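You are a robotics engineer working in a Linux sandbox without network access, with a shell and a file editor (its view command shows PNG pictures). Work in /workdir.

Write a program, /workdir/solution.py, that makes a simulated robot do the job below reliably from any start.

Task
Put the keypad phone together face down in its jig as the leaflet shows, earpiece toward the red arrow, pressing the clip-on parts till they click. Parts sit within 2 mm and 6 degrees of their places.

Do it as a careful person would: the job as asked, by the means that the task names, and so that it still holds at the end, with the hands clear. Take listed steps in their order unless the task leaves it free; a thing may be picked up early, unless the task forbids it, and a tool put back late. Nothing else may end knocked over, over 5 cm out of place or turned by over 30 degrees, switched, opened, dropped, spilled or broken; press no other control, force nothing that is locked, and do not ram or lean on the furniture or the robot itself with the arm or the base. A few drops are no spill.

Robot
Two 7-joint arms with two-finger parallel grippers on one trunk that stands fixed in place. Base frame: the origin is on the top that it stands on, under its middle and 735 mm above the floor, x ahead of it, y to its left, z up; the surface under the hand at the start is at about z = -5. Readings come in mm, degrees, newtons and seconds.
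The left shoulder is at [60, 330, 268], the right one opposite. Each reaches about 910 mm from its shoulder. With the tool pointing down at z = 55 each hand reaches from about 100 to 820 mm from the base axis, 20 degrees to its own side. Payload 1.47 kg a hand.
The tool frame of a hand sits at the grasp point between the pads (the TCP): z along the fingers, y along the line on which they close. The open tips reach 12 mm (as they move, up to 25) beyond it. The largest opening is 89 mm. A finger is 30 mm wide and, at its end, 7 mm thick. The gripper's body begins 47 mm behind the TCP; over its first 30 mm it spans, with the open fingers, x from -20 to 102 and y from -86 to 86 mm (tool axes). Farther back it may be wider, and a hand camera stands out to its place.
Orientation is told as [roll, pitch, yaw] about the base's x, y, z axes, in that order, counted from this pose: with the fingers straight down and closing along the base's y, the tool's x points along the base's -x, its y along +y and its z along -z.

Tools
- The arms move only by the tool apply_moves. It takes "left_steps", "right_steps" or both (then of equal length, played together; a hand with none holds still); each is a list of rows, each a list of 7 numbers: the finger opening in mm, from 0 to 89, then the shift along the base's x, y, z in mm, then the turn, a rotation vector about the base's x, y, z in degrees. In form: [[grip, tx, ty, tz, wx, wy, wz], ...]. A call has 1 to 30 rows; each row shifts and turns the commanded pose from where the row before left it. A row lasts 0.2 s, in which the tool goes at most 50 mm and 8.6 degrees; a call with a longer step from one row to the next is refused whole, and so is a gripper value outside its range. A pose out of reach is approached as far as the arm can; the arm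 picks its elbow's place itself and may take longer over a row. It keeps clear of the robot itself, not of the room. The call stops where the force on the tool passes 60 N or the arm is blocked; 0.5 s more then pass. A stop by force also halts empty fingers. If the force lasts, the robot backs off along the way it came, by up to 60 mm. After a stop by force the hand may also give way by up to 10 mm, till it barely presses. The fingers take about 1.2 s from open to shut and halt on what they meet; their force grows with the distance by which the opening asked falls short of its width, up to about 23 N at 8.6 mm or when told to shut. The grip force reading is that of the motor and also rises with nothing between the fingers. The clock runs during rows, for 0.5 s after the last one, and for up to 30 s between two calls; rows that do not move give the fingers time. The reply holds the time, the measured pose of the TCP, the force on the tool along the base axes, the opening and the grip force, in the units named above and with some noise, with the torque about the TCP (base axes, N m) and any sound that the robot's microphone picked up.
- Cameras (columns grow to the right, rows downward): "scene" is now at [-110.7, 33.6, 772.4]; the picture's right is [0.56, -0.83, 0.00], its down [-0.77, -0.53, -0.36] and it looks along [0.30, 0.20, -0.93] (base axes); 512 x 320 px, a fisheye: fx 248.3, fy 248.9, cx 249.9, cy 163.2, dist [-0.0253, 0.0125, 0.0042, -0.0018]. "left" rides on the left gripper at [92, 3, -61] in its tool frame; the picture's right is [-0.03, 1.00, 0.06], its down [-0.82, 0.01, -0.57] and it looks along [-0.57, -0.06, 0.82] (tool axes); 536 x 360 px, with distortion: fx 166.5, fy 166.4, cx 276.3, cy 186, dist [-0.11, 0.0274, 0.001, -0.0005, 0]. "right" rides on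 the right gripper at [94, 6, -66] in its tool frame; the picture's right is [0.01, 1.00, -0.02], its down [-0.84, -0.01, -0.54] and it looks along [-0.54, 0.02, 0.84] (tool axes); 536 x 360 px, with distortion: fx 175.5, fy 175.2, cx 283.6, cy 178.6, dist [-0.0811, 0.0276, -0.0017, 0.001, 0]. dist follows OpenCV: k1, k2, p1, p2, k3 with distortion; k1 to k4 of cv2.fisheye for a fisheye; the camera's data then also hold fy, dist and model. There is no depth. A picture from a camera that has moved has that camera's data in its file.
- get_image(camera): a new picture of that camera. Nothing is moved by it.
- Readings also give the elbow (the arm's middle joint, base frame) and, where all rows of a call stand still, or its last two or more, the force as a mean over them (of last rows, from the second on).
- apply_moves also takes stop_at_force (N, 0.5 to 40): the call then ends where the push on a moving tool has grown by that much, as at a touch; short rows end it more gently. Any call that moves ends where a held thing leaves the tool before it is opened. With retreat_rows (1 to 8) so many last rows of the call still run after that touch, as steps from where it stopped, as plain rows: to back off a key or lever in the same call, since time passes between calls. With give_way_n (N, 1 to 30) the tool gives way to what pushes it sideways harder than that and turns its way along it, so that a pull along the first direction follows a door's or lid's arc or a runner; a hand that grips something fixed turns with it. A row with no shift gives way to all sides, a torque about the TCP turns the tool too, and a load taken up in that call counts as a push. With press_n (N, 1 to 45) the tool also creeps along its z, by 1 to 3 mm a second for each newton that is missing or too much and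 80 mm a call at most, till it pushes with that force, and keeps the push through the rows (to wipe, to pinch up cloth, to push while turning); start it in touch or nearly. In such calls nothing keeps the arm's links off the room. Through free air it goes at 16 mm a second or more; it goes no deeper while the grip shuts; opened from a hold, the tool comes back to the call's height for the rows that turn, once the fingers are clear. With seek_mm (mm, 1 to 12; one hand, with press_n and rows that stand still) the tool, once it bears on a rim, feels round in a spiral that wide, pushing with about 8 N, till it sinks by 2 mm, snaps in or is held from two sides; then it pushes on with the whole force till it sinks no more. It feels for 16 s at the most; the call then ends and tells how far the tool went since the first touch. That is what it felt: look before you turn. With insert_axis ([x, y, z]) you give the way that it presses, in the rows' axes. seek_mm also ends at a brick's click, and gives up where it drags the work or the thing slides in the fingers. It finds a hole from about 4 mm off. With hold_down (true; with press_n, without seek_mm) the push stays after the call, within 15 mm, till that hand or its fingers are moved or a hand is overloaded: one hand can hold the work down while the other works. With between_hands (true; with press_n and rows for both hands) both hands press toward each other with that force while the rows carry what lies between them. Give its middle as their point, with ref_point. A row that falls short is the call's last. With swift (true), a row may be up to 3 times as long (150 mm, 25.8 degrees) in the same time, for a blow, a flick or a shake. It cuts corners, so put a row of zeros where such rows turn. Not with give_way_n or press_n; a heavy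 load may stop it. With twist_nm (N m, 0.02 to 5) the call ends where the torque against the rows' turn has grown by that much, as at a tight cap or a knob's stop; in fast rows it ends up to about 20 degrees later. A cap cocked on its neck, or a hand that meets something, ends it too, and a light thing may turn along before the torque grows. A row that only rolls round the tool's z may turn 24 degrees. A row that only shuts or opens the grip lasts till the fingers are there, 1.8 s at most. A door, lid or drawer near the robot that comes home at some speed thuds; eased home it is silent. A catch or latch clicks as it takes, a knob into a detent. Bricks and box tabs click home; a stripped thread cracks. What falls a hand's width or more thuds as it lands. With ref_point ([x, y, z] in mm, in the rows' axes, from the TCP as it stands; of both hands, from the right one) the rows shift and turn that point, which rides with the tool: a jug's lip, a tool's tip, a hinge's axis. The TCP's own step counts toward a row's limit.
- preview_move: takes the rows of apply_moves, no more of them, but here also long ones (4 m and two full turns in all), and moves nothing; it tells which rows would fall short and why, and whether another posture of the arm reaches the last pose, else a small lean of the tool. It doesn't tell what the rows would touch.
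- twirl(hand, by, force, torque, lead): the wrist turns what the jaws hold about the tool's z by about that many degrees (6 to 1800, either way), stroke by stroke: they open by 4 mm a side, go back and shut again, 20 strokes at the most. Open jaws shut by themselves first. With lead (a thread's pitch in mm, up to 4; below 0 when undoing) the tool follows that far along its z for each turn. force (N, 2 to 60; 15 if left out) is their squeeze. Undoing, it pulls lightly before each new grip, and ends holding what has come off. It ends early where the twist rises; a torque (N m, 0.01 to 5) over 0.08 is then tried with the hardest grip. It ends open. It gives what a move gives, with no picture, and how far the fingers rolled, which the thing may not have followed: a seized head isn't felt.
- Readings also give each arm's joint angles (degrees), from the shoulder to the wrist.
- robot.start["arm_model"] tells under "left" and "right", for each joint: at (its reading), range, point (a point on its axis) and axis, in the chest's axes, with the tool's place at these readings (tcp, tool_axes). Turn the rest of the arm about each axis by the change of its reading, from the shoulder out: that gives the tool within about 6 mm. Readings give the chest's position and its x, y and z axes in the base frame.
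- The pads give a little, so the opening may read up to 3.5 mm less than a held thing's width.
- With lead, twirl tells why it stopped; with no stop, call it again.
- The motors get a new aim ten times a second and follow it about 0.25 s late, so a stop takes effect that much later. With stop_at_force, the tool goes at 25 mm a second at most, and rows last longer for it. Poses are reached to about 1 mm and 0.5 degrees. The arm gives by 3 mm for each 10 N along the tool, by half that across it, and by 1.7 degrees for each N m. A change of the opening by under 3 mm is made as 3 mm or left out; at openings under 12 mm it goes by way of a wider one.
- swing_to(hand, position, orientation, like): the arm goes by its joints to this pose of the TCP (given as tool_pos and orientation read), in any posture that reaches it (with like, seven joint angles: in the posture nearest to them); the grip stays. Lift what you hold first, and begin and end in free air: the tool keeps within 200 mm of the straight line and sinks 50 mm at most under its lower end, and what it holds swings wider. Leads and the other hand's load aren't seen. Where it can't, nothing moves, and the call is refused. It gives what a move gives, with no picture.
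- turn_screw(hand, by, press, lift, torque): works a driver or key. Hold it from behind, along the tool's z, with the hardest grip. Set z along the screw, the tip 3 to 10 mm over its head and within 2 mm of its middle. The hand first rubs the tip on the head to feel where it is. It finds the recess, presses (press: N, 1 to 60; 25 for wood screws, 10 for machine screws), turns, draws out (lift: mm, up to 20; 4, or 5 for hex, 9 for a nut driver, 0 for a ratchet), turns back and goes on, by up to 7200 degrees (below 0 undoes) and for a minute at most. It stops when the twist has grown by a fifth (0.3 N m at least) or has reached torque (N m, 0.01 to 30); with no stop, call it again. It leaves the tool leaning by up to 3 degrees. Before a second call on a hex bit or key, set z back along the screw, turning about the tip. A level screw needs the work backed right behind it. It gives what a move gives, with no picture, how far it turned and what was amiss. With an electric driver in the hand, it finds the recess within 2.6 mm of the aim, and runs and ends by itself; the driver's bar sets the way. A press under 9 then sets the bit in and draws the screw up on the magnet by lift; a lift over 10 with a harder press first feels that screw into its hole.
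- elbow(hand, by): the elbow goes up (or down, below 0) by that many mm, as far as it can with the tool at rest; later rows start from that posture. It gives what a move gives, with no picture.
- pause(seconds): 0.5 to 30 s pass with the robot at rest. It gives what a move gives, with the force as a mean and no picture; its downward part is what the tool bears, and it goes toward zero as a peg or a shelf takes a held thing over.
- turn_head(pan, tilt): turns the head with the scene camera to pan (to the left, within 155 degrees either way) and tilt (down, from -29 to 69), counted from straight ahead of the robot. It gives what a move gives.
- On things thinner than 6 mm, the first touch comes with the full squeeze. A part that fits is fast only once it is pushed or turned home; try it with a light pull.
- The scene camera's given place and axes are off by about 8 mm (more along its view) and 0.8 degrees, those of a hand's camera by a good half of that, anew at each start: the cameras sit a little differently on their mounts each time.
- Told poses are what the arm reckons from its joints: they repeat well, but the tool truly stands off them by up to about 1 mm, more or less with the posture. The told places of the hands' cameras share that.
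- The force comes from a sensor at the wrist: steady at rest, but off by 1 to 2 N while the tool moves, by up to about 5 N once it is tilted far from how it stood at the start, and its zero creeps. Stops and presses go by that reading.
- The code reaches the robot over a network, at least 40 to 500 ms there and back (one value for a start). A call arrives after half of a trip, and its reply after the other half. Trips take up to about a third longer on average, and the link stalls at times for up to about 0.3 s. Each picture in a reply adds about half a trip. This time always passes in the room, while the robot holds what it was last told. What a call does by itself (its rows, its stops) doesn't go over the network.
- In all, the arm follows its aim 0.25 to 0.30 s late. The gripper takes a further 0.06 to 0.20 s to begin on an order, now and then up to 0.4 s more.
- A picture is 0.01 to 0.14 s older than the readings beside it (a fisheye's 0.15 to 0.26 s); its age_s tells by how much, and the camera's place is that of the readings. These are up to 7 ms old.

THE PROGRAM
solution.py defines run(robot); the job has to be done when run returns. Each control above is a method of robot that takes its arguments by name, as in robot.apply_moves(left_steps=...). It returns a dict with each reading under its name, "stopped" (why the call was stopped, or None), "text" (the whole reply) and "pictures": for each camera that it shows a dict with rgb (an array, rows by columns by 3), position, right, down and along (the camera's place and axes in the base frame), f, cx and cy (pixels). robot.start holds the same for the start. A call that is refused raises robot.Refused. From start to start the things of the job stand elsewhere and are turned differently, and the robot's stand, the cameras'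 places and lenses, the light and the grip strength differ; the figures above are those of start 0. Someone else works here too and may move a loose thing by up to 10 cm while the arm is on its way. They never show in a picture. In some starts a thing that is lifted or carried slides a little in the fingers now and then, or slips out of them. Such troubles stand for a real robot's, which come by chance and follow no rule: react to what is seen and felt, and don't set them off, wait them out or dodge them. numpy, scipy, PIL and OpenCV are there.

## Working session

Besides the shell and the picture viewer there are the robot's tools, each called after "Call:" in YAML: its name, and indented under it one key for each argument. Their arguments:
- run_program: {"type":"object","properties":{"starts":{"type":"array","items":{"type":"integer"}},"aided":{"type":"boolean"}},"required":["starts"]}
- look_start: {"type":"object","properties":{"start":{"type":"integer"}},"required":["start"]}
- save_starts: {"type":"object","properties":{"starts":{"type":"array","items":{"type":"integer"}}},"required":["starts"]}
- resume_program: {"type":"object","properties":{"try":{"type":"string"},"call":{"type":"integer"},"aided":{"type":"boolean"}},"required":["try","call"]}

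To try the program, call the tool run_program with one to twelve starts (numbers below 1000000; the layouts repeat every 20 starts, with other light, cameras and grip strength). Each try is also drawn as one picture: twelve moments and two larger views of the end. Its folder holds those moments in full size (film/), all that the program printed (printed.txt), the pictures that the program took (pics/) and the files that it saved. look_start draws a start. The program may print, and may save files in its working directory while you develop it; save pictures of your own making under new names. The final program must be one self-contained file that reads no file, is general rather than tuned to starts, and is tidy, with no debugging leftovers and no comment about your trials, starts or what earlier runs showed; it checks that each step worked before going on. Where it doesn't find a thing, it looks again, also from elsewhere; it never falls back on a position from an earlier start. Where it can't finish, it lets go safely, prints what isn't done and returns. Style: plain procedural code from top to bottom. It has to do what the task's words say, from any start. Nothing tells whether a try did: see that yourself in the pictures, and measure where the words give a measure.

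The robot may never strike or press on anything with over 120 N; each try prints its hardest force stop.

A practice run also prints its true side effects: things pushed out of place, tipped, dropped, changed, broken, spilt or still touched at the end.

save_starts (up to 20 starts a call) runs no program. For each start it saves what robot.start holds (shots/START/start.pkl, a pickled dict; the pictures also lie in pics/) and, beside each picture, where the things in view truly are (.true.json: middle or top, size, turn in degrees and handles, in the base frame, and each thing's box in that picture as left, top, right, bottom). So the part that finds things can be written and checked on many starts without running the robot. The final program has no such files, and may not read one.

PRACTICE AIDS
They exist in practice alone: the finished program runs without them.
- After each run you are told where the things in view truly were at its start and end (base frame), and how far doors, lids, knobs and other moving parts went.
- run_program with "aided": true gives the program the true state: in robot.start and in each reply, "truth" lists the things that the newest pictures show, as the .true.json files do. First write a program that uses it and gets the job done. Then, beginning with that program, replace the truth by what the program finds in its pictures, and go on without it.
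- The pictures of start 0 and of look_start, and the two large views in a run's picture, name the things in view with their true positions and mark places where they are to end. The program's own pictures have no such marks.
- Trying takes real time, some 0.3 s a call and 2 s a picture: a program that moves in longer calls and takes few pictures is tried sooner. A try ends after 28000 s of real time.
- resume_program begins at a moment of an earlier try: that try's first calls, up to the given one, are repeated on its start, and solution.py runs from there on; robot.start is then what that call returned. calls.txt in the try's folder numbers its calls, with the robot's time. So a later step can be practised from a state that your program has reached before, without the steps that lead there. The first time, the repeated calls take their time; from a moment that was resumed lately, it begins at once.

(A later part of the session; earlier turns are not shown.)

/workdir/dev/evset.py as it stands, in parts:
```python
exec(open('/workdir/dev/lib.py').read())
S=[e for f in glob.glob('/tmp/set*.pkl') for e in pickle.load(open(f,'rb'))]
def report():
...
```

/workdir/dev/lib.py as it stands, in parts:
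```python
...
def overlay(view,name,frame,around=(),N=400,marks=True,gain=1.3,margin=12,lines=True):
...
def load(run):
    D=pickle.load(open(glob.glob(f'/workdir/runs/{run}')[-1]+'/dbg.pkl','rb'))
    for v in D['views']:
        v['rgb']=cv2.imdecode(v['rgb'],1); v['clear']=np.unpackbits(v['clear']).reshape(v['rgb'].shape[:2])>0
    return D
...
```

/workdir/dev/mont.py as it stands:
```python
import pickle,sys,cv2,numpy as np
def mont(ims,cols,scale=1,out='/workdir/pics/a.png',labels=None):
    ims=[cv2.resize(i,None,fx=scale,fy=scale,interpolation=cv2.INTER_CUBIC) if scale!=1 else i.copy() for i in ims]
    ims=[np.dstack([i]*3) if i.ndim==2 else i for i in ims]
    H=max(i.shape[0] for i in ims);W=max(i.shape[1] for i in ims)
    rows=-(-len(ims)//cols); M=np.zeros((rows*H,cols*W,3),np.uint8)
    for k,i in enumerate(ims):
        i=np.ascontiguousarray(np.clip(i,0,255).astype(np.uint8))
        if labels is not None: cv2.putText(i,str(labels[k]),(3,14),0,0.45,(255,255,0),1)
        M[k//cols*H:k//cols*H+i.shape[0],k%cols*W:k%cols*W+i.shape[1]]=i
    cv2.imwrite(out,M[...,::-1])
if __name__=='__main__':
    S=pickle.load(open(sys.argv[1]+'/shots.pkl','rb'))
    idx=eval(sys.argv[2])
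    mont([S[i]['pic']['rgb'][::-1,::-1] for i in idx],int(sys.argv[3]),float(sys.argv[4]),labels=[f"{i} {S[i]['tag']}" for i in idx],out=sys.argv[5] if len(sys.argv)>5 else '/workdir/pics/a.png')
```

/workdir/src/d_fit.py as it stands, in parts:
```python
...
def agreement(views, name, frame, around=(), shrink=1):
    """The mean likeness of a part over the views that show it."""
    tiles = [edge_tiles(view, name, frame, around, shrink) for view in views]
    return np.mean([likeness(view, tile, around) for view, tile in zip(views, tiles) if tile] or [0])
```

```bash
cd /workdir; cat src/z_run.py src/b_shapes.py; cat dev/debug.py dev/drop.py dev/lib.py; cat build.sh
```

```text
# ---------------------------------------------------------------- the job

def look_round(cell):
    """Calibrate the cameras of both hands and note where the parts lie."""
    views = []
    for hand in ("right", "left"):
        if hand not in cell["mount"]:
            calibrate(cell, hand)
        cell.setdefault("bench", cell["places"]["jig"])
        views += sweep(cell, hand, True)
    survey(cell, views, STEPS)
    return True


def withdraw(cell):
    """Take both hands clear of the bench."""
    for hand in hands_in_turn(cell):
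        park(cell, hand)
    return True


def run(robot):
    cell = {"robot": robot, "reading": robot.start, "grip": dict.fromkeys(SIDES, 89), "working": None, "load": None,
            "width": 0, "mount": {}, "blur": dict.fromkeys(SIDES, 0.9), "floor": TABLE_Z + 8, "floors": {}, "checked": None,
            "places": {}, "pedestals": {}, "seated": {"jig": np.eye(4)}, "clicks": 0,
            "spots": [], "barred": [], "bumps": []}
    cell["aim"] = {hand: hand_pose(cell, hand) for hand in SIDES}
    resumed = resume(cell)  #D
    try:
        if not resumed:  #D
            persist(cell, "parking", 3, withdraw)  #D
            persist(cell, "looking round", 4, look_round)  #D
        #F persist(cell, "parking", 3, withdraw)
        #F persist(cell, "looking round", 4, look_round)
        for name in STEPS:
            if name in cell["seated"]: continue  #D
            cell["clicks"] = 0
            persist(cell, name, 16, work_on, name)
            if name == DBG.get("last"): break  #D
        print("The phone is put together.")
    except Trouble as trouble:
        print(f"Giving up ({trouble}). Not put in:", ", ".join(name for name in STEPS if name not in cell["seated"]))
    try:
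        persist(cell, "parking", 3, withdraw)
    except Trouble:
        print("The hands could not be taken clear.")

# ---------------------------------------------------------------- shapes of the parts
# A part's frame: x across the phone, y toward the earpiece, z up from the part's foot (mm).

COLOURS = {
    "board": (118, 120, 123), "metal": (170, 170, 170), "white": (210, 207, 195), "grey": (148, 148, 148),
    "case": (62, 62, 66), "ridge": (68, 68, 72), "black": (38, 38, 38), "hole": (35, 35, 35),
    "red": (150, 48, 56), "green": (55, 115, 65), "circuit": (50, 74, 56), "orange": (200, 85, 35),
    "amber": (180, 110, 35), "gold": (195, 150, 55), "yellow": (190, 150, 35), "blue": (45, 80, 160),
}
PAINTS = list(COLOURS)
HIDDEN, PALE, OWN = 1, 3 * PAINTS.index("case"), 3 * len(PAINTS)
WALL_SHADE = 0.6
PALETTE, FLAT_PALETTE = (np.array([np.multiply(colour, shade) for colour in 2 * list(COLOURS.values())
                                   for shade in (1, wall, wall)], np.float32) for wall in (WALL_SHADE, 0.85))


def outline(width, length, radius=0.0, x=0.0, y=0.0):
    """Counter-clockwise rounded rectangle, in short pieces so that a lens may bend its sides."""
    corners = []
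    for quarter, (sx, sy) in enumerate([(1, 1), (-1, 1), (-1, -1), (1, -1)]):
        for angle in np.radians(90 * quarter + np.linspace(0, 90, 7 if radius else 1)):
            corners.append((x + sx * (width / 2 - radius) + radius * np.cos(angle),
                            y + sy * (length / 2 - radius) + radius * np.sin(angle)))
    corners = np.array(corners)
    return np.concatenate([np.linspace(a, b, int(np.ceil(np.linalg.norm(b - a) / 8 - 1e-6)), endpoint=False)
                           for a, b in zip(corners, np.roll(corners, -1, 0))])


def circle(radius, x=0.0, y=0.0):
    return outline(2 * radius, 2 * radius, radius, x, y)


def solid(colour, foot, top, *rings, holes=()):
    """Upright prisms over the rings; with foot == top they are flat prints."""
    rings = [*rings, *(hole[::-1] for hole in holes)]
    ends = np.cumsum([len(ring) for ring in rings])
    following = np.concatenate([np.roll(indices, -1) for indices in np.split(np.arange(ends[-1]), ends[:-1])])
    return {"paint": PAINTS.index(colour), "foot": foot, "top": top,
            "points": np.concatenate(rings), "following": following, "breaks": ends[:-1]}


def edge_points(shape):
    """Points along the edges of a shape, 2 mm apart at most."""
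    points = [(*(a + (b - a) * share), z)
              for part in shape for a, b in zip(part["points"], part["points"][part["following"]])
              for share in np.arange(0, 1, 2 / np.linalg.norm(b - a)) for z in {part["foot"], part["top"]}]
    return np.array(points)


def top_points(shape):
    """Points all over the tops of a shape, 4 mm apart."""
    points = []
    for part in shape:
        inside = np.zeros((200, 200), np.uint8)
        cv2.fillPoly(inside, np.split(np.round(part["points"] + 100).astype(np.int32), part["breaks"]), 1)
        points.append(np.insert(np.argwhere(cv2.erode(inside, None)[::4, ::4].T) * 4.0 - 100, 2, part["top"], 1))
    return np.concatenate(points)


def jig_corner(sx, sy):
    ring = np.array([(28.6, 46.2), (33.7, 46.2), (33.7, 57), (33.7, 68.7), (23, 68.7), (12.2, 68.7),
                     (12.2, 63.6), (28.6, 63.6)]) * (sx, sy)
    return ring[::sx * sy]


PLATE, PEDESTAL = 16, 8
POSTS = [(-19, 55.7), (19, 55.7), (0, -56.5)]
SHAPES = {
    "jig": [
        solid("metal", 0, PLATE, outline(102.8, 170.8, 5.7)),
        solid("red", 16.2, 16.2, np.array([(-7.8, 73.1), (7.8, 73.1), (0, 83.1)])),
        solid("white", 16, 19, *(jig_corner(sx, sy) for sx in (-1, 1) for sy in (-1, 1)))],
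    "front shell": [
        solid("case", 0, 2, outline(56, 126, 5),
              holes=[outline(43, 35, y=28.1), outline(40, 33, y=-33.5), circle(8, y=-4),
                     outline(10, 9, x=-17.5, y=-4), outline(10, 9, x=17.5, y=-4)]),
        solid("ridge", 2, 4, outline(56, 126, 5), outline(19.8, 10.8, y=55),
              holes=[outline(52, 122, 3), outline(17.2, 8.2, y=55)]),
        solid("ridge", 2, 10.5, *(circle(1.7, *post) for post in POSTS))],
    "red call key": [solid("red", 0, 2.4, outline(9, 8, 1)), solid("red", 2.4, 7.7, outline(13, 12, 1))],
    "green call key": [solid("green", 0, 2.4, outline(9, 8, 1)), solid("green", 2.4, 7.7, outline(13, 12, 1))],
    "round menu key": [
        solid("grey", 0, 2.4, circle(7.5)), solid("grey", 2.4, 7.7, circle(9.5)), solid("black", 7.9, 7.9, circle(2))],
    "keypad": [
        solid("white", 0, 2.4, outline(39, 32, 1)),
        solid("white", 2.4, 7.7, outline(46, 38, 1)),
        solid("black", 7.9, 7.9, *(circle(1.6, 12.6 * i, 3.8 * j) for i in (-1, 0, 1) for j in (-3, -1, 1, 3))),
        solid("blue", 7.9, 7.9, outline(40, 2.5, y=16.75))],
    "display": [
        solid("black", 0, 2.4, outline(42, 34)),
        solid("metal", 2.4, 7.7, outline(45.8, 39.8, 0.5)),
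        solid("white", 7.9, 7.9, outline(42, 10, y=13)),
        solid("amber", 7.9, 7.9, outline(18, 14.4, y=-12.2))],
    "earpiece": [solid("black", 0, 5.3, outline(16, 7, 0.8)), solid("gold", 5.6, 5.6, outline(12.3, 5))],
    "circuit board": [
        solid("circuit", 0, 1.6, outline(50, 120, 3), holes=[circle(2.5, *post) for post in POSTS]),
        solid("metal", 1.6, 3.2, outline(36, 48, y=2.1)),
        solid("white", 1.6, 3.6, outline(15.8, 15.8, y=45.2), outline(33.8, 17.8, y=-42),
              holes=[outline(13, 13, y=45.2), outline(31, 15, y=-42)])],
    "ringer speaker": [
        solid("black", 0, 5.3, outline(29.8, 13.8, 0.8)), solid("metal", 5.6, 5.6, outline(24.3, 10, 4.2))],
    "camera": [
        solid("black", 0, 5.4, outline(12, 12, 0.6)), solid("metal", 5.4, 6, circle(4.3)),
        solid("hole", 6.1, 6.1, circle(2.9))],
    "rear frame": [
        solid("case", 0, 7.8, outline(56, 126, 5)),
        solid("gold", 8.1, 8.1, *(outline(2.5, 4.5, x=x, y=28.2) for x in (-4, 0, 4))),
        solid("ridge", 7.8, 10.8, *(outline(1.5, 9, x=x, y=y) for x in (-20.3, 20.3) for y in (-22.9, 27.1))),
        solid("ridge", 7.8, 13.2, outline(51, 28.9, 3, y=46.05), outline(51, 33.1, 3, y=-43.95)),
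        solid("hole", 13.25, 13.25, circle(4.8, y=45.2))],
    "battery": [
        solid("black", 0, 6, outline(38, 58, 1.3)),
        solid("white", 6.2, 6.2, outline(30.3, 29.4, y=-7.2)),
        solid("yellow", 6.2, 6.2, outline(36.4, 5.3, y=20.8)),
        solid("gold", 6.2, 6.2, *(outline(2.7, 3.7, x=x, y=26.5) for x in (-4, 0, 4)))],
    "back cover": [
        solid("orange", 0, 8, outline(56, 126, 5)),
        solid("hole", 8.05, 8.05, circle(5, y=45.2)),
        solid("black", 8.2, 8.2, *(outline(1.2, 10, x=3 * i, y=-42) for i in range(-3, 4)))],
}
EDGES = {name: edge_points(shape) for name, shape in SHAPES.items()}
SIZES = {name: points.max(0) * (2, 2, 1) for name, points in EDGES.items()}
SURFACES = {name: np.concatenate([EDGES[name], top_points(shape)]) for name, shape in SHAPES.items()}


import pickle, time, traceback, os
np.set_printoptions(precision=2, suppress=True, linewidth=200)
DBG = {"views": [], "tag": "", "truth": {}, "log": [], "n": 0, "states": []}
TN = {'jig': 'phone jig', 'circuit board': 'green circuit board', 'battery': 'small battery', 'back cover': 'orange back cover'}
def say(*a): print(f"[{DBG['n']} v{len(DBG['views'])-1}]", *a, flush=True)
def tag(t): DBG["tag"] = t
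def keep(view):
    v = dict(view, tag=DBG["tag"], truth=dict(DBG["truth"]), call=DBG["n"]); v["rgb"] = cv2.imencode(".png", v["rgb"])[1]; v["clear"] = np.packbits(v["clear"])
    DBG["views"].append(v)
def truth(name):
    t = DBG["truth"].get(TN.get(name, name))
    return t and (t["centre"], t["yaw"], t["tilt"], t["foot_top_z"])
def off(name, frame):
    t = truth(name)
    if not t: return np.r_[middle_of(name, frame), yaw_of(frame), tilt_of(frame)].round(1)
    return np.r_[middle_of(name, frame) - t[0], wrapped(yaw_of(frame) - t[1]), tilt_of(frame), t[2]].round(1)
def snapshot(cell, label):
    DBG["states"].append((DBG["n"], label, pickle.dumps({k: v for k, v in cell.items() if k not in ("robot", "reading")})))
class Spy:
    def __init__(s, robot): s.r = robot; s.start = robot.start; s.Refused = robot.Refused; s.note("start", {}, robot.start)
    def note(s, name, kw, r):
        for t in r.get("truth") or []: DBG["truth"][t["name"]] = t
        DBG["log"].append((DBG["n"], name, kw, {k: v for k, v in r.items() if k not in ("pictures", "truth", "arm_model")}))
        for l in r["text"].split("\n"):
            if "heard" in l or "click" in l or "thud" in l: say("SOUND", l[:150])
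        return r
    def __getattr__(s, name):
        def call(**kw):
            DBG["n"] += 1
            return s.note(name, kw, getattr(s.r, name)(**kw))
        return call
_run = run
def run(robot):
    t = time.time()
    try: _run(Spy(robot))
    except Exception: print("\n".join(l for l in traceback.format_exc().split("\n") if not set(l) <= set(" ~^"))[-700:])
    pickle.dump(DBG, open("dbg.pkl", "wb"))
    print(" " * 3000 + f"real {time.time()-t:.0f} cpu {time.process_time():.0f} views {len(DBG['views'])}")
RESUME = None
def resume(cell):
    if RESUME: R = min(RESUME, key=lambda r: abs(r[2] - cell["reading"]["time_s"])); cell.update(pickle.loads(R[1])); DBG["n"] = R[0]
    return bool(RESUME)

_carry = carry
DROPPED = set()
def carry(cell, hand, goal):
    name = cell["load"][0]
    rng = DBG.setdefault("rng", np.random.default_rng(int(abs(cell["bench"][0, 3]) * 1000)))
    if name in DROPPED or name in cell.setdefault("dropped", set()) or np.linalg.norm((goal - cell["places"]["jig"])[:2, 3]) > 95:
        return _carry(cell, hand, goal)
    cell["dropped"].add(name)
    if rng.random() < 0.3: return _carry(cell, hand, goal)
    heights, points = height_map(cell, cell["load"][0], 9, PEDESTAL, True), loaded_points(cell, hand)
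    start = cell["aim"][hand]
    path = [start, *path_to(cell, hand, start, at_level(goal, start[2, 3]), 70)]
    lifts = [4 - clearance(heights, tool, points) for tool in path]
    path = [raised(tool, max(lift - 3 * max(abs(row - index) - 1, 0) for row, lift in enumerate(lifts))) for index, tool in enumerate(path)]
    lift_load(cell, hand, path[0])
    k = max(1, int((len(path) - 2) * rng.uniform(0.1, 1)))
    follow(cell, hand, path[:k])
    cell["grip"][hand] = opening_of(cell, hand) + 4
    follow(cell, hand, (path + 3 * path[-1:])[k:k + 3])
    set_grip(cell, hand, cell["grip"][hand])
    cell["width"] = 200
    raise Trouble("DROP")
import sys,glob,pickle,time,json,os
os.environ.setdefault('OMP_NUM_THREADS','1'); os.environ.setdefault('OPENBLAS_NUM_THREADS','1')
sys.path.insert(0,'/workdir/dev')
for _f in sorted(glob.glob('/workdir/src/*.py')): exec(compile(open(_f).read(),_f,'exec'))
from mont import mont
import geo
cv2.setNumThreads(1)
np.set_printoptions(precision=2,suppress=True,linewidth=170)
TN={'jig':'phone jig','circuit board':'green circuit board','battery':'small battery','back cover':'orange back cover'}
def true_pose(T,n):
    t=T[TN.get(n,n)]; return level_pose([*t['centre'][:2],t['foot_top_z'][0]],t['yaw'])
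def mkview(p,blur=0.7):
    v={k:p[k] for k in('rgb','f','fy','cx','cy','dist','model')}; P=np.eye(4); P[:3,:3]=geo.camR(p); P[:3,3]=p['position']
    v['pose']=P; v['blur']=blur; v['clear']=np.ones(p['rgb'].shape[:2],bool); return v
def overlay(view,name,frame,around=(),N=400,marks=True,gain=1.3,margin=12,lines=True):
    px=project(view,placed(frame,EDGES[name]))
    px=np.clip(px,0,[536,360]); lo=px.min(0)-margin; hi=px.max(0)+margin; k=N/(hi-lo).max(); lo=(lo+hi)/2-N/k/2
    im=cv2.warpAffine(view['rgb'],np.array([[k,0,-k*lo[0]],[0,k,-k*lo[1]]]),(N,N),flags=cv2.INTER_CUBIC)
    cl=cv2.warpAffine(view['clear'].astype(np.uint8),np.array([[k,0,-k*lo[0]],[0,k,-k*lo[1]]]),(N,N))
    im=np.clip(im*gain,0,255).astype(np.uint8); im[cl==0]=im[cl==0]*0.8+np.array([0,0,50])
    if lines:
        lab=draw([*around,(name,frame)],lambda p:(project(view,p)-lo)*k,view['pose'][:3,3],np.array([N,N]))
        e=(lab!=np.roll(lab,1,0))|(lab!=np.roll(lab,1,1)); o=cv2.dilate((lab>=OWN).astype(np.uint8),np.ones((3,3)))>0
        im[e&o]=im[e&o]*0.4+np.array([0,150,150]); im[e&~o]=im[e&~o]*0.6+np.array([90,0,90])
    m=edge_marks(view,name,frame,around) if marks and lines else None
    if m:
        a=project(view,placed(frame,m['points']))
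        for p,q,w in zip(a,m['pixels'],m['weights']):
            s=np.linalg.norm(w[1])
            if s>2: cv2.line(im,tuple(((p-lo)*k).astype(int)),tuple(((p-lo)*k+(q-p)*25).astype(int)),(255,0,0) if s>5 else (255,255,0),1)
    return np.ascontiguousarray(im[::-1,::-1])
exec(compile(open('/workdir/dev/debug.py').read(),'debug','exec'))
def load(run):
    D=pickle.load(open(glob.glob(f'/workdir/runs/{run}')[-1]+'/dbg.pkl','rb'))
    for v in D['views']:
        v['rgb']=cv2.imdecode(v['rgb'],1); v['clear']=np.unpackbits(v['clear']).reshape(v['rgb'].shape[:2])>0
    return D
def state(D,call):
    s=[s for s in D['states'] if s[0]<=call][-1]; return pickle.loads(s[2])
#!/bin/bash
# build.sh dev | final
cd /workdir
if [ "$1" = final ]; then cat src/*.py | grep -v '#D$' | sed 's/#F //' > solution.py; else cat src/*.py dev/debug.py $2 > solution.py; fi
python3 -m py_compile solution.py && wc -l solution.py; rm -rf __pycache__
```

```bash
cd /workdir; cat dev/lg.py dev/jl.py dev/res.py dev/ed.py; ls runs 2>/dev/null | tail -20; ls; python3 dev/lg.py 030_start50 800 840 | cut -c1-200
```

```text
# lg.py RUN first last : compact call log
import sys,pickle,glob,numpy as np
np.set_printoptions(precision=1,suppress=True,linewidth=200)
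D=pickle.load(open(glob.glob('/workdir/runs/'+sys.argv[1])[-1]+'/dbg.pkl','rb')); last=None
for n,name,kw,r in D['log']:
    h='left' if 'left_steps' in kw else 'right'
    if int(sys.argv[2])<=n<=int(sys.argv[3]) and name=='apply_moves':
        R=np.array(kw[h+'_steps'])
        print(n,h[0],len(R),'g%.0f'%R[0,0],'cmd',R[:,1:4].sum(0),'got',np.subtract(r[h+'_tool_pos'],last[h+'_tool_pos']),'z',r[h+'_tool_pos'][2],'F',np.array(r[h+'_force']),'w',r[h+'_grip_width'],r[h+'_finger_force'],kw.get('stop_at_force',''),(r['stopped'] or '')[:int(sys.argv[4]) if len(sys.argv)>4 else 20])
    if 'left_tool_pos' in r: last=r
# jl.py RUN hand a b : joint log
import sys,pickle,glob,numpy as np
D=pickle.load(open(glob.glob('/workdir/runs/'+sys.argv[1])[-1]+'/dbg.pkl','rb')); h=sys.argv[2]; last=np.zeros(7); I=lambda a:' '.join(str(int(round(x))) for x in a)
for n,name,kw,r in D['log']:
    if int(sys.argv[3])<=n<=int(sys.argv[4]) and h+'_elbow' in r:
        j=np.array(r[h+'_joint angles'])
        if np.abs(j-last).max()>12 or name!='apply_moves' and name!='get_image': print(n,name[:3],len(kw.get(h+'_steps',[])),'|',I(r[h+'_tool_pos']),I(r[h+'_orientation'][2:]),'| j',I(j),'| e',I(r[h+'_elbow'])); last=j
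# res.py RUN label [RUN label ...] [extra.py] -> builds solution.py that resumes at the snapshots; prints the call numbers
import sys,pickle,glob,os
A=sys.argv[1:]; extra=open(A.pop()).read() if len(A)%2 else ''; R=[]
for run,label in zip(A[::2],A[1::2]):
    d=glob.glob('/workdir/runs/'+run)[-1]; D=pickle.load(open(d+'/dbg.pkl','rb'))
    S=[s for s in D['states'] if s[0]<=int(label)][-1] if label.isdigit() else [s for s in D['states'] if s[1].startswith(label)][0]
    R.append((S[0],S[2],[r['time_s'] for n,_,_,r in D['log'] if n<=S[0] and 'time_s' in r][-1])); print(os.path.basename(d),'call',S[0])
open('/tmp/res.py','w').write(f'RESUME = {R!r}\n'+extra)
os.system('/workdir/build.sh dev /tmp/res.py')
def sub(f,*pairs):
    s=open('/workdir/src/'+f).read()
    for a,b in zip(pairs[::2],pairs[1::2]):
        assert a in s,(f,a); s=s.replace(a,b)
    open('/workdir/src/'+f,'w').write(s)
def func(f,name,new):
    import re
    s=open('/workdir/src/'+f).read(); a=s.index('def '+name+'('); m=re.search(r'\n\n\n',s[a:]); b=a+m.start() if m else len(s)-1
    open('/workdir/src/'+f,'w').write(s[:a]+new.strip('\n')+s[b:] if new else s[:a]+s[b+3:])
023_start40
024_start40
024_start41
024_start42
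025_start41
026_start43
026_start47
026_start54
026_start56
026_start58
026_start59
027_start58
028_start43
029_start58
030_start44
030_start45
030_start46
030_start48
030_start49
030_start50
build.sh
dev
p.sh
pics
runs
shots
solution.py
src
start0
800 l 14 g0 cmd [ 64.  -20.5   0. ] got [ 63.4 -20.5   0. ] z 78.6 F [-0.4 -0.5 -0.1] w 0.0 18.0  
801 l 5 g0 cmd [  0.    0.  -27.5] got [  0.    0.1 -27.5] z 51.1 F [-0.4 -0.5  0.1] w 0.0 18.1  
802 l 9 g0 cmd [  0.   0. -20.] got [  0.   -0.5 -20.1] z 31.0 F [-0.3 -0.4  0.1] w 0.0 18.6 4 
803 l 5 g0 cmd [-9.5  0.9  0. ] got [-9.4  1.1  0.2] z 31.2 F [-0.3 -0.8  0. ] w 0.0 18.7 4 
804 l 1 g0 cmd [ 2.  -0.2  0. ] got [ 1.7  0.  -0.2] z 31.0 F [-0.2 -0.5  0. ] w 0.0 19.3  
805 l 4 g0 cmd [ 0.  0. 20.] got [-0.1 -0.2 19.9] z 50.9 F [-0.3 -0.6 -0.3] w 0.0 18.4  
806 l 3 g89 cmd [ 0.   0.  27.5] got [ 0.3  0.2 28.2] z 79.1 F [-0.5 -0.3 -0.2] w 67.1 0.1  
807 l 14 g89 cmd [-109.4   22.7    0. ] got [-109.    22.7   -0.2] z 78.9 F [-0.3 -0.5 -0.1] w 88.4 0.1  
808 l 3 g89 cmd [  0.    0.  -14.2] got [ -0.4   0.1 -14.1] z 64.8 F [-0.3 -0.6  0.1] w 88.4 0.1  
810 l 4 g89 cmd [39.8 -3.9  2.3] got [40.4 -3.8  1.7] z 66.5 F [-0.5 -0.4 -0.1] w 88.4 0.1  
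811 l 2 g89 cmd [ 0.   0.  -2.3] got [-0.3  0.1 -2. ] z 64.5 F [-0.5 -0.6 -0.2] w 88.4 0.1  
813 l 2 g0 cmd [ 0.   0.  14.2] got [ 0.3  0.1 14.4] z 78.9 F [ 0.5 -0.4 -0.4] w 30.8 1.2  
814 l 14 g0 cmd [-68.   -5.2   0. ] got [-69.1  -5.1   0.4] z 79.3 F [ 0.  -0.7 -0.1] w 0.0 18.5  
815 l 4 g0 cmd [  0.    0.  -19.7] got [  0.   -0.5 -20.9] z 58.4 F [-0.3 -0.5 -0.1] w 0.0 18.6  
816 l 9 g0 cmd [  0.   0. -20.] got [ -0.6   0.6 -19.4] z 39.0 F [-0.1 -0.4 -0.2] w 0.0 19.1 4 
817 l 5 g0 cmd [ 9.5 -0.9  0. ] got [10.5 -1.3  0.1] z 39.1 F [-0.4 -0.4 -0.3] w 0.0 18.6 4 
818 l 2 g0 cmd [-2.   0.2  0. ] got [-2.5  0.1 -0.2] z 38.9 F [-0.3 -0.5 -0.1] w 0.0 18.9  
819 l 4 g0 cmd [ 0.  0. 20.] got [ 0.7  0.3 20.8] z 59.7 F [-0.2 -0.3 -0.1] w 0.0 18.2  
820 l 2 g89 cmd [ 0.   0.  19.6] got [-0.6 -0.1 19. ] z 78.7 F [-0.9 -0.6  0. ] w 46.9 0.0  
821 l 14 g89 cmd [32.4  9.   0. ] got [32.3  9.6  0.1] z 78.8 F [-0.5 -0.6 -0.4] w 88.9 0.1  
822 l 3 g89 cmd [  0.    0.  -14.2] got [  0.5   0.3 -14.2] z 64.6 F [-0.2 -0.4 -0.3] w 88.9 0.1  
824 l 4 g89 cmd [39.8 -3.9  2. ] got [39.6 -4.1  1.7] z 66.3 F [-0.6 -0.5 -0.1] w 88.9 0.0  
825 l 2 g89 cmd [ 0.  0. -2.] got [ 0.1  0.1 -2. ] z 64.3 F [-0.5 -0.5 -0.2] w 88.9 0.1  
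827 l 2 g0 cmd [ 0.   0.  14.2] got [-0.3 -0.5 14.6] z 78.9 F [-0.7 -0.7 -0.4] w 32.8 1.7  
828 l 14 g0 cmd [-70.2  18.4   0. ] got [-70.6  17.8   0.3] z 79.2 F [-0.2 -0.7 -0.2] w 0.0 18.6  
829 l 3 g0 cmd [  0.    0.  -11.5] got [  0.2   0.2 -11.8] z 67.4 F [-0.5 -0.3 -0.3] w 0.0 18.8  
830 l 9 g0 cmd [  0.   0. -20.] got [ -0.5  -0.1 -20.1] z 47.3 F [-0.5 -0.4 -0.1] w 0.0 18.7 4 
831 l 5 g0 cmd [ 9.5 -1.   0. ] got [ 9.4 -0.8  0.3] z 47.6 F [-0.3 -0.4 -0.1] w 0.0 18.8 4 
832 l 2 g0 cmd [-2.   0.2  0. ] got [-1.5  0.5  0. ] z 47.6 F [-0.4 -0.4  0. ] w 0.0 18.3  
833 l 4 g0 cmd [ 0.  0. 20.] got [ 0.4  0.4 19.3] z 66.9 F [-0.4 -0.5 -0.3] w 0.0 19.1  
834 l 1 g89 cmd [ 0.   0.  11.2] got [-0.9 -0.1 11.3] z 78.2 F [-0.3 -0.4  0. ] w 82.5 0.0  
835 l 14 g89 cmd [ 29.3 -15.1   0. ] got [ 29.1 -15.8   0.1] z 78.3 F [-0.3 -0.5 -0.1] w 88.9 0.1  
836 l 3 g89 cmd [  0.    0.  -14.2] got [  0.1  -0.1 -13.8] z 64.5 F [-0.6 -0.5  0.1] w 88.9 0.1  
838 l 4 g89 cmd [39.8 -4.1  2. ] got [39.9 -4.3  1.7] z 66.2 F [-0.5 -0.4 -0.1] w 88.9 0.0  
839 l 2 g89 cmd [ 0.  0. -2.] got [-0.1  0.  -2.1] z 64.1 F [-0.4 -0.6  0.1] w 88.9 0.0  
```

```bash
cd /workdir; cat p.sh; ./p.sh 030_start50 150 | awk '/== circuit board/{f=1} f' | cut -c1-150 | head -70; python3 - <<'E'
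exec(open('/workdir/dev/lib.py').read())
D=load('030_start50'); last=None
for i,v in enumerate(D['views']):
    T=v['truth']
    cur={n:np.r_[T[n]['centre'],T[n]['yaw'],T[n]['tilt']] for n in ('phone jig','keypad','green call key','green circuit board') if n in T}
    if last and i>100:
        ch=[f"{n[:12]} {cur[n].round(0)}" for n in cur if n in last and np.abs(cur[n]-last[n]).max()>1]
        if ch: print(i,v['call'],*ch)
    last=cur
E
```

```text
#!/bin/bash
cat /workdir/runs/$1/printed.txt | sed 's/  */ /g; s/\[ /[/g; s/ \]/]/g; s/, /,/g; s/\([ \[-]\)0\./\1./g' | cut -c1-${2:-220}
[677 v119] == circuit board
[680 v119] elbow right [63. 34.] [.1 -.2 -.1]
[685 v121] locate circuit board right .79 [-.5 .2 .5 -.4 .4 .] foot 8.54 
[693 v121] grip right 49.9 [.4 .6 .] 1.0
circuit board: DROP
[704 v123] check right jig .76 [.4 .3 .3 .1]
[708 v125] near -.1 [17.1 70.7 15.4 -.6 .6 22.]
[708 v125] locate circuit board right .11 [-36.2 73.4 -3. -91.3 4.9 22.] foot 5.72 jig .75 [-. -.2 . .]
[712 v127] near .1 [-33. 69.6 -1.3 88. 11.8 22.]
[712 v127] locate circuit board right .12 [-26.3 69.1 13. 90.8 3.5 22.] foot 21.85 jig .72 [.1 -. -.2 -.]
[722 v130] elbow left [-74. -52.] [.2 -.2 .2]
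[728 v133] survey circuit .89,
[733 v135] check left jig .77 [-.2 .1 -.3 .2]
[739 v137] near .78 [-.1 .3 .6 -.4 21.9 22.]
[739 v137] locate circuit board left .78 [-.1 .3 .6 -.4 21.8 22.] foot 9.62 
[739 v137] push circuit board left [8. -1.] cost 113
[754 v139] near .77 [-.3 -.1 .3 .1 21.7 22.]
[754 v139] locate circuit board left .77 [-.3 -.1 .3 . 21.7 22.] foot 9.3 
[754 v139] push circuit board left [-8. 1.] cost 117
[765 v139] elbow left [74. 59.] [-.1 -. -.]
[770 v141] near .79 [-.1 .3 .5 .4 21.4 21.]
[770 v141] locate circuit board left .79 [-.1 .3 .5 .4 21.5 21.] foot 9.45 
[770 v141] push circuit board left [-8. 1.] cost 140
[784 v143] near .78 [-.5 .4 .5 -.3 21.8 22.]
[784 v143] locate circuit board left .78 [-.5 .4 .5 -.3 21.8 22.] foot 9.46 
[784 v143] push circuit board left [8. -1.] cost 137
[798 v145] near .75 [-.9 .5 .1 .5 20.4 21.]
[798 v145] locate circuit board left .75 [-.9 .5 . .5 20.4 21.] foot 9.0 
[798 v145] push circuit board left [-8. 1.] cost 154
[812 v147] near .76 [-.7 .5 .4 .5 20.9 21.]
[812 v147] locate circuit board left .76 [-.7 .5 .4 .5 20.9 21.] foot 9.32 
[812 v147] push circuit board left [8. -1.] cost 149
[826 v149] near .75 [-.2 .4 .7 .1 20.4 20.]
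[826 v149] locate circuit board left .75 [-.2 .4 .7 .1 20.4 20.] foot 9.67 
[826 v149] push circuit board left [8. -1.] cost 174
[840 v151] near .57 [-. -.4 .4 -.4 .4 .]
[840 v151] locate circuit board left .57 [-. -.4 .4 -.4 .4 .] foot .26 
[846 v153] near .59 [-.1 -.4 .3 -.4 .5 .]
[846 v153] locate circuit board left .59 [-.1 -.4 .2 -.4 .5 .] foot .09 
[846 v153] push circuit board left [-4. 7.] cost 179
[861 v155] near .58 [.1 -.3 .6 -.3 .5 .]
[861 v155] locate circuit board left .59 [.1 -.3 .6 -.4 .5 .] foot .4 
[867 v157] near .59 [. -.3 .3 -.3 .3 .]
[867 v157] locate circuit board left .59 [. -.3 .3 -.3 .4 .] foot .11 
[867 v157] push circuit board left [20. -4.] cost 195
[881 v159] near .57 [.1 .7 .1 -.4 .3 .]
[881 v159] locate circuit board left .57 [.1 .7 .1 -.4 .3 .] foot -.07 
[887 v161] near .57 [.3 .5 .5 -.3 .4 .]
[887 v161] locate circuit board left .58 [.3 .5 .5 -.2 .5 .] foot .31 
[903 v167] survey circuit .89,
[908 v169] check failed right jig .36 [-2.2 .5 -.7 .3]
[910 v170] find_jig .82 [.1 . -.5 .1 .2 .]
[914 v172] check right jig .90 [.5 .3 .3 -.1]
[920 v174] locate circuit board right .75 [.2 .1 .8 -.7 .3 .] foot .31 
[920 v174] push circuit board right [44. -9.] cost 210
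[935 v176] locate circuit board right .76 [-.5 .2 .2 .3 .2 .] foot -.29 
[935 v176] push circuit board right [44. -9.] cost 248
[949 v178] locate circuit board right .77 [-.5 .2 .8 .3 .4 .] foot .38 
[949 v178] push circuit board right [-4. 7.] cost 192
[963 v180] locate circuit board right .77 [-.5 .2 .6 .3 .4 .] foot .17 
[963 v180] push circuit board right [-8. 2.] cost 217
[973 v180] elbow right [81. 63.] [.1 .1 -.2]
[978 v182] locate circuit board right .77 [.1 -.1 .7 . .4 .] foot .26 
[978 v182] push circuit board right [-4. 7.] cost 225
[992 v184] locate circuit board right .78 [.1 . .8 . .5 .] foot .36 
[992 v184] push circuit board right [-8. 2.] cost 252
Giving up (circuit board: no success in 16 attempts). Not put in: circuit board,ringer speaker,camera,rear frame,battery,back cover
[999 v184] == parking
[1003 v184] elbow right [63. 28.] [.1 . -.1]
 real 1745 cpu 338 views 185
122 702 green circui [ 326. -112.   17.  -94.   22.]
138 751 green circui [ 333. -113.   17.  -95.   22.]
140 767 green circui [ 325. -112.   17.  -95.   21.]
142 781 green circui [ 318. -111.   17.  -94.   22.]
144 795 green circui [ 324. -113.   17.  -96.   21.]
146 809 green circui [ 316. -112.   17.  -96.   21.]
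148 823 green circui [ 322. -113.   17.  -96.   20.]
150 837 phone jig [336. -32.  16. -98.   0.] keypad [292.  51.  17. 165. 161.] green call k [ 328.  -44.   31. -114.   47.] green circui [ 346. -115.    8. -101.    0.]
177 946 green circui [ 345. -116.    8. -103.    0.]
181 975 green circui [ 341. -115.    8. -103.    0.]
```

```bash
cd /workdir; python3 - <<'E'
exec(open('/workdir/dev/lib.py').read())
D=load('030_start50'); V=D['views']
print(V[149]['truth']['phone jig']['centre'],V[149]['truth']['phone jig']['yaw'])
im=np.vstack([np.hstack([V[i]['rgb'][::-1,::-1] for i in p]) for p in [(148,149),(150,151)]])
cv2.imwrite('pics/a.png',np.clip(im[...,::-1]*1.4,0,255).astype(np.uint8))
for n,name,kw,r in D['log']:
    if 826<=n<=837: print(n,round(r.get('time_s',0),1),r['text'][:100].replace('\n','|'))
E
```

```text
[333.0, -43.0, 16.0] -94.0
826 0 taken
827 1354.8 time_s: 1354.8|left_tool_pos: [324.5, -111.6, 78.9]|left_orientation: [0.1, 0.2, 174.5]|left_force: 
828 1358.3 time_s: 1358.3|left_tool_pos: [253.9, -93.8, 79.2]|left_orientation: [0.0, 0.4, 84.2]|left_force: [-
829 1359.5 time_s: 1359.5|left_tool_pos: [254.1, -93.6, 67.4]|left_orientation: [0.0, 0.4, 84.2]|left_force: [-
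830 1362.0 time_s: 1362.0|left_tool_pos: [253.6, -93.7, 47.3]|left_orientation: [0.0, 0.4, 84.2]|left_force: [-
831 1363.6 time_s: 1363.6|left_tool_pos: [263.0, -94.5, 47.6]|left_orientation: [0.0, 0.4, 84.2]|left_force: [-
832 1364.7 time_s: 1364.7|left_tool_pos: [261.5, -94.0, 47.6]|left_orientation: [0.0, 0.4, 84.2]|left_force: [-
833 1366.3 time_s: 1366.3|left_tool_pos: [261.9, -93.6, 66.9]|left_orientation: [-0.1, 0.4, 84.2]|left_force: [
834 1367.7 time_s: 1367.7|left_tool_pos: [261.0, -93.7, 78.2]|left_orientation: [0.1, 0.1, 84.2]|left_force: [-
835 1371.1 time_s: 1371.1|left_tool_pos: [290.1, -109.5, 78.3]|left_orientation: [0.0, -0.2, 174.2]|left_force:
836 1372.4 time_s: 1372.4|left_tool_pos: [290.2, -109.6, 64.5]|left_orientation: [0.0, -0.2, 174.2]|left_force:
837 0 taken
```

View /workdir/pics/a.png

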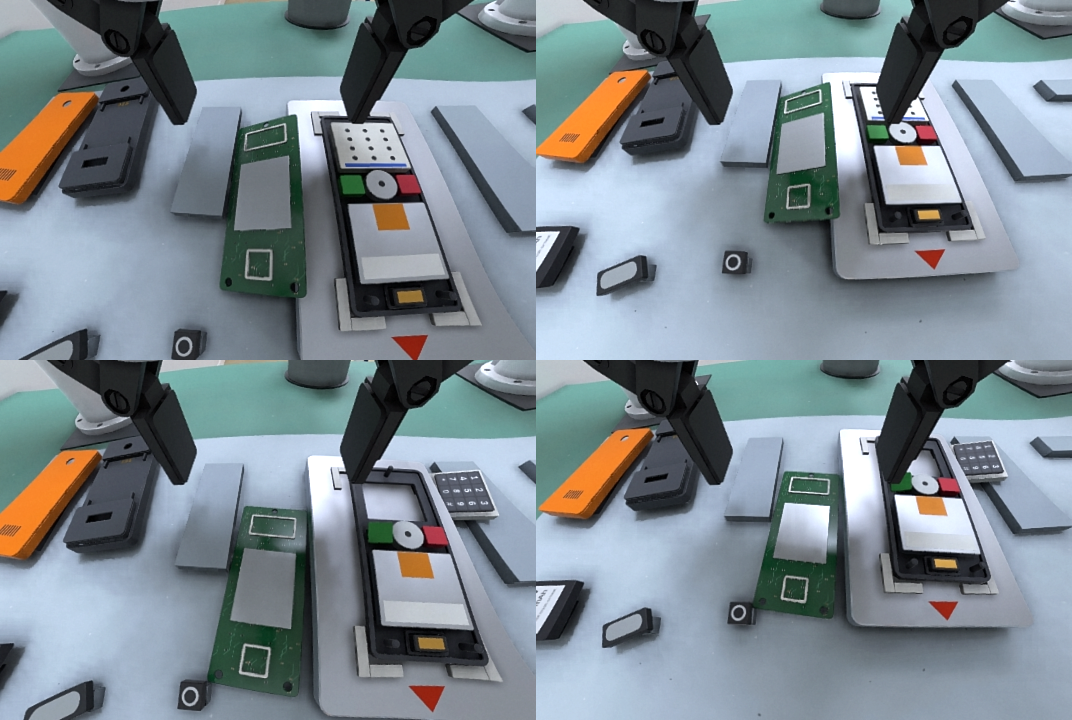

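```bash
cd /workdir; cat > dev/t11.py <<'E'
exec(open('/workdir/dev/lib.py').read())
S=[e for f in glob.glob('/tmp/set*.pkl') for e in pickle.load(open(f,'rb'))]
N=[(agreement(e[2],e[0],e[3],e[4]),e) for e in S if e[1]==0]
N=sorted([n for n in N if n[0]>0.6],key=lambda n:-n[0]); print(len(N),'of',sum(e[1]<1 for e in S))
ims=[]
for s,e in N[:48:2]:
    im=overlay(e[2][0],e[0],e[3],e[4],N=190,marks=False,margin=20); cv2.putText(im,f'{e[0][:8]} {s:.2f} {e[3][2,2]:.1f}',(2,14),0,0.5,(255,255,0),1); ims.append(im)
im=np.vstack([np.hstack(ims[i:i+6]) for i in range(0,24,6)])
cv2.imwrite('pics/a.png',im[...,::-1])
E
python3 dev/t11.py
```

```text
67 of 353
```

View /workdir/pics/a.png

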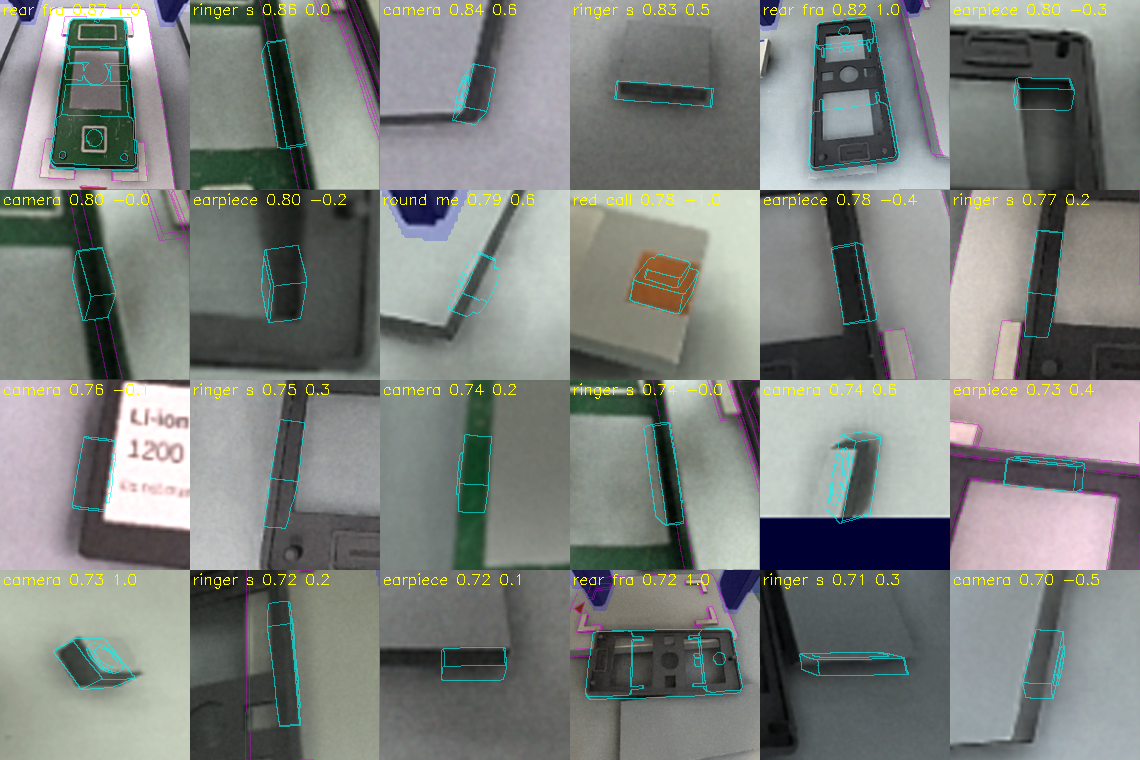

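```bash
cd /workdir; ./p.sh 030_start45 130 | awk '/== circuit board/{f=1} f' | head -36; python3 - <<'E'
exec(open('/workdir/dev/lib.py').read())
D=load('030_start45'); print([(s[0]) for s in D['states'] if s[1].startswith('circ')])
E
```

```text
[561 v100] == circuit board
[568 v102] locate circuit board left .87 [1.6 . .5 .3 .5 .] foot 8.46 
[578 v102] grip left 50.0 [-.4 -.1 -.] .0
circuit board: DROP
[589 v104] check left jig .90 [.1 -.5 .1 .1]
[593 v106] near .18 [20.6 22.7 20.7 9.1 6.5 .]
[593 v106] locate circuit board left .85 [.9 .2 .4 -. .5 .] foot 8.27 
[599 v108] locate circuit board left .87 [.8 .2 .8 -. .6 .] foot 8.67 
[605 v108] grip left .0 [-2.5 1.1 6.7] 13.0
circuit board: the fingers didn't close on the circuit board
[613 v110] check left jig .89 [. .2 .1 .]
[619 v112] locate circuit board left .88 [.8 .1 .8 .4 .7 .] foot 8.5 
[637 v112] grip left 50.0 [-.1 2.3 2.] 5.0
circuit board: stopped in row 5 (left hand): the held thing left the tool; the commanded pose is now the measured one
[647 v114] check left jig .90 [-.1 -.2 .1 .]
[651 v116] near .27 [15.1 10. 25.9 3.9 9.3 14.]
[651 v116] locate circuit board left .85 [.8 -.1 .9 .7 14.5 14.] foot 6.65 
[657 v118] near .81 [.7 -.1 1. .7 14.4 14.]
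[657 v118] locate circuit board left .81 [.7 -.1 1. .7 14.3 14.] foot 6.74 
[657 v118] push circuit board left [6. 5.] cost 112
[671 v120] near .81 [.8 -.2 1. .6 14.1 14.]
[671 v120] locate circuit board left .81 [.8 -.2 1. .6 14.2 14.] foot 6.76 
[671 v120] push circuit board left [-8. .] cost 113
[685 v122] near .8 [1.3 .2 .6 .4 13.2 13.]
[685 v122] locate circuit board left .8 [1.3 .2 .6 .4 13.2 13.] foot 6.32 
[685 v122] lay out circuit board left cost 52 width 50 depth 1.5 tilt 13
[690 v122] blocked 13.7
[690 v122] lay out circuit board left cost 80 width 50 depth 1.5 tilt 13
[695 v122] blocked 10.3
[695 v122] push circuit board left [8. -.] cost 115
[709 v124] near .77 [1.1 -.3 1. -.1 12.5 12.]
[709 v124] locate circuit board left .78 [1.1 -.3 1. -.1 12.5 12.] foot 5.75 
[709 v124] push circuit board left [-8. .] cost 133
[723 v126] near .73 [.6 -.4 1.5 -.1 11.9 12.]
[723 v126] locate circuit board left .73 [.6 -.4 1.5 -. 11.9 12.] foot 5.2 
[723 v126] push circuit board left [. 8.] cost 121
[561, 582, 607, 639, 664, 678, 702, 716, 730, 783, 803, 817, 831, 851, 871, 919]
```

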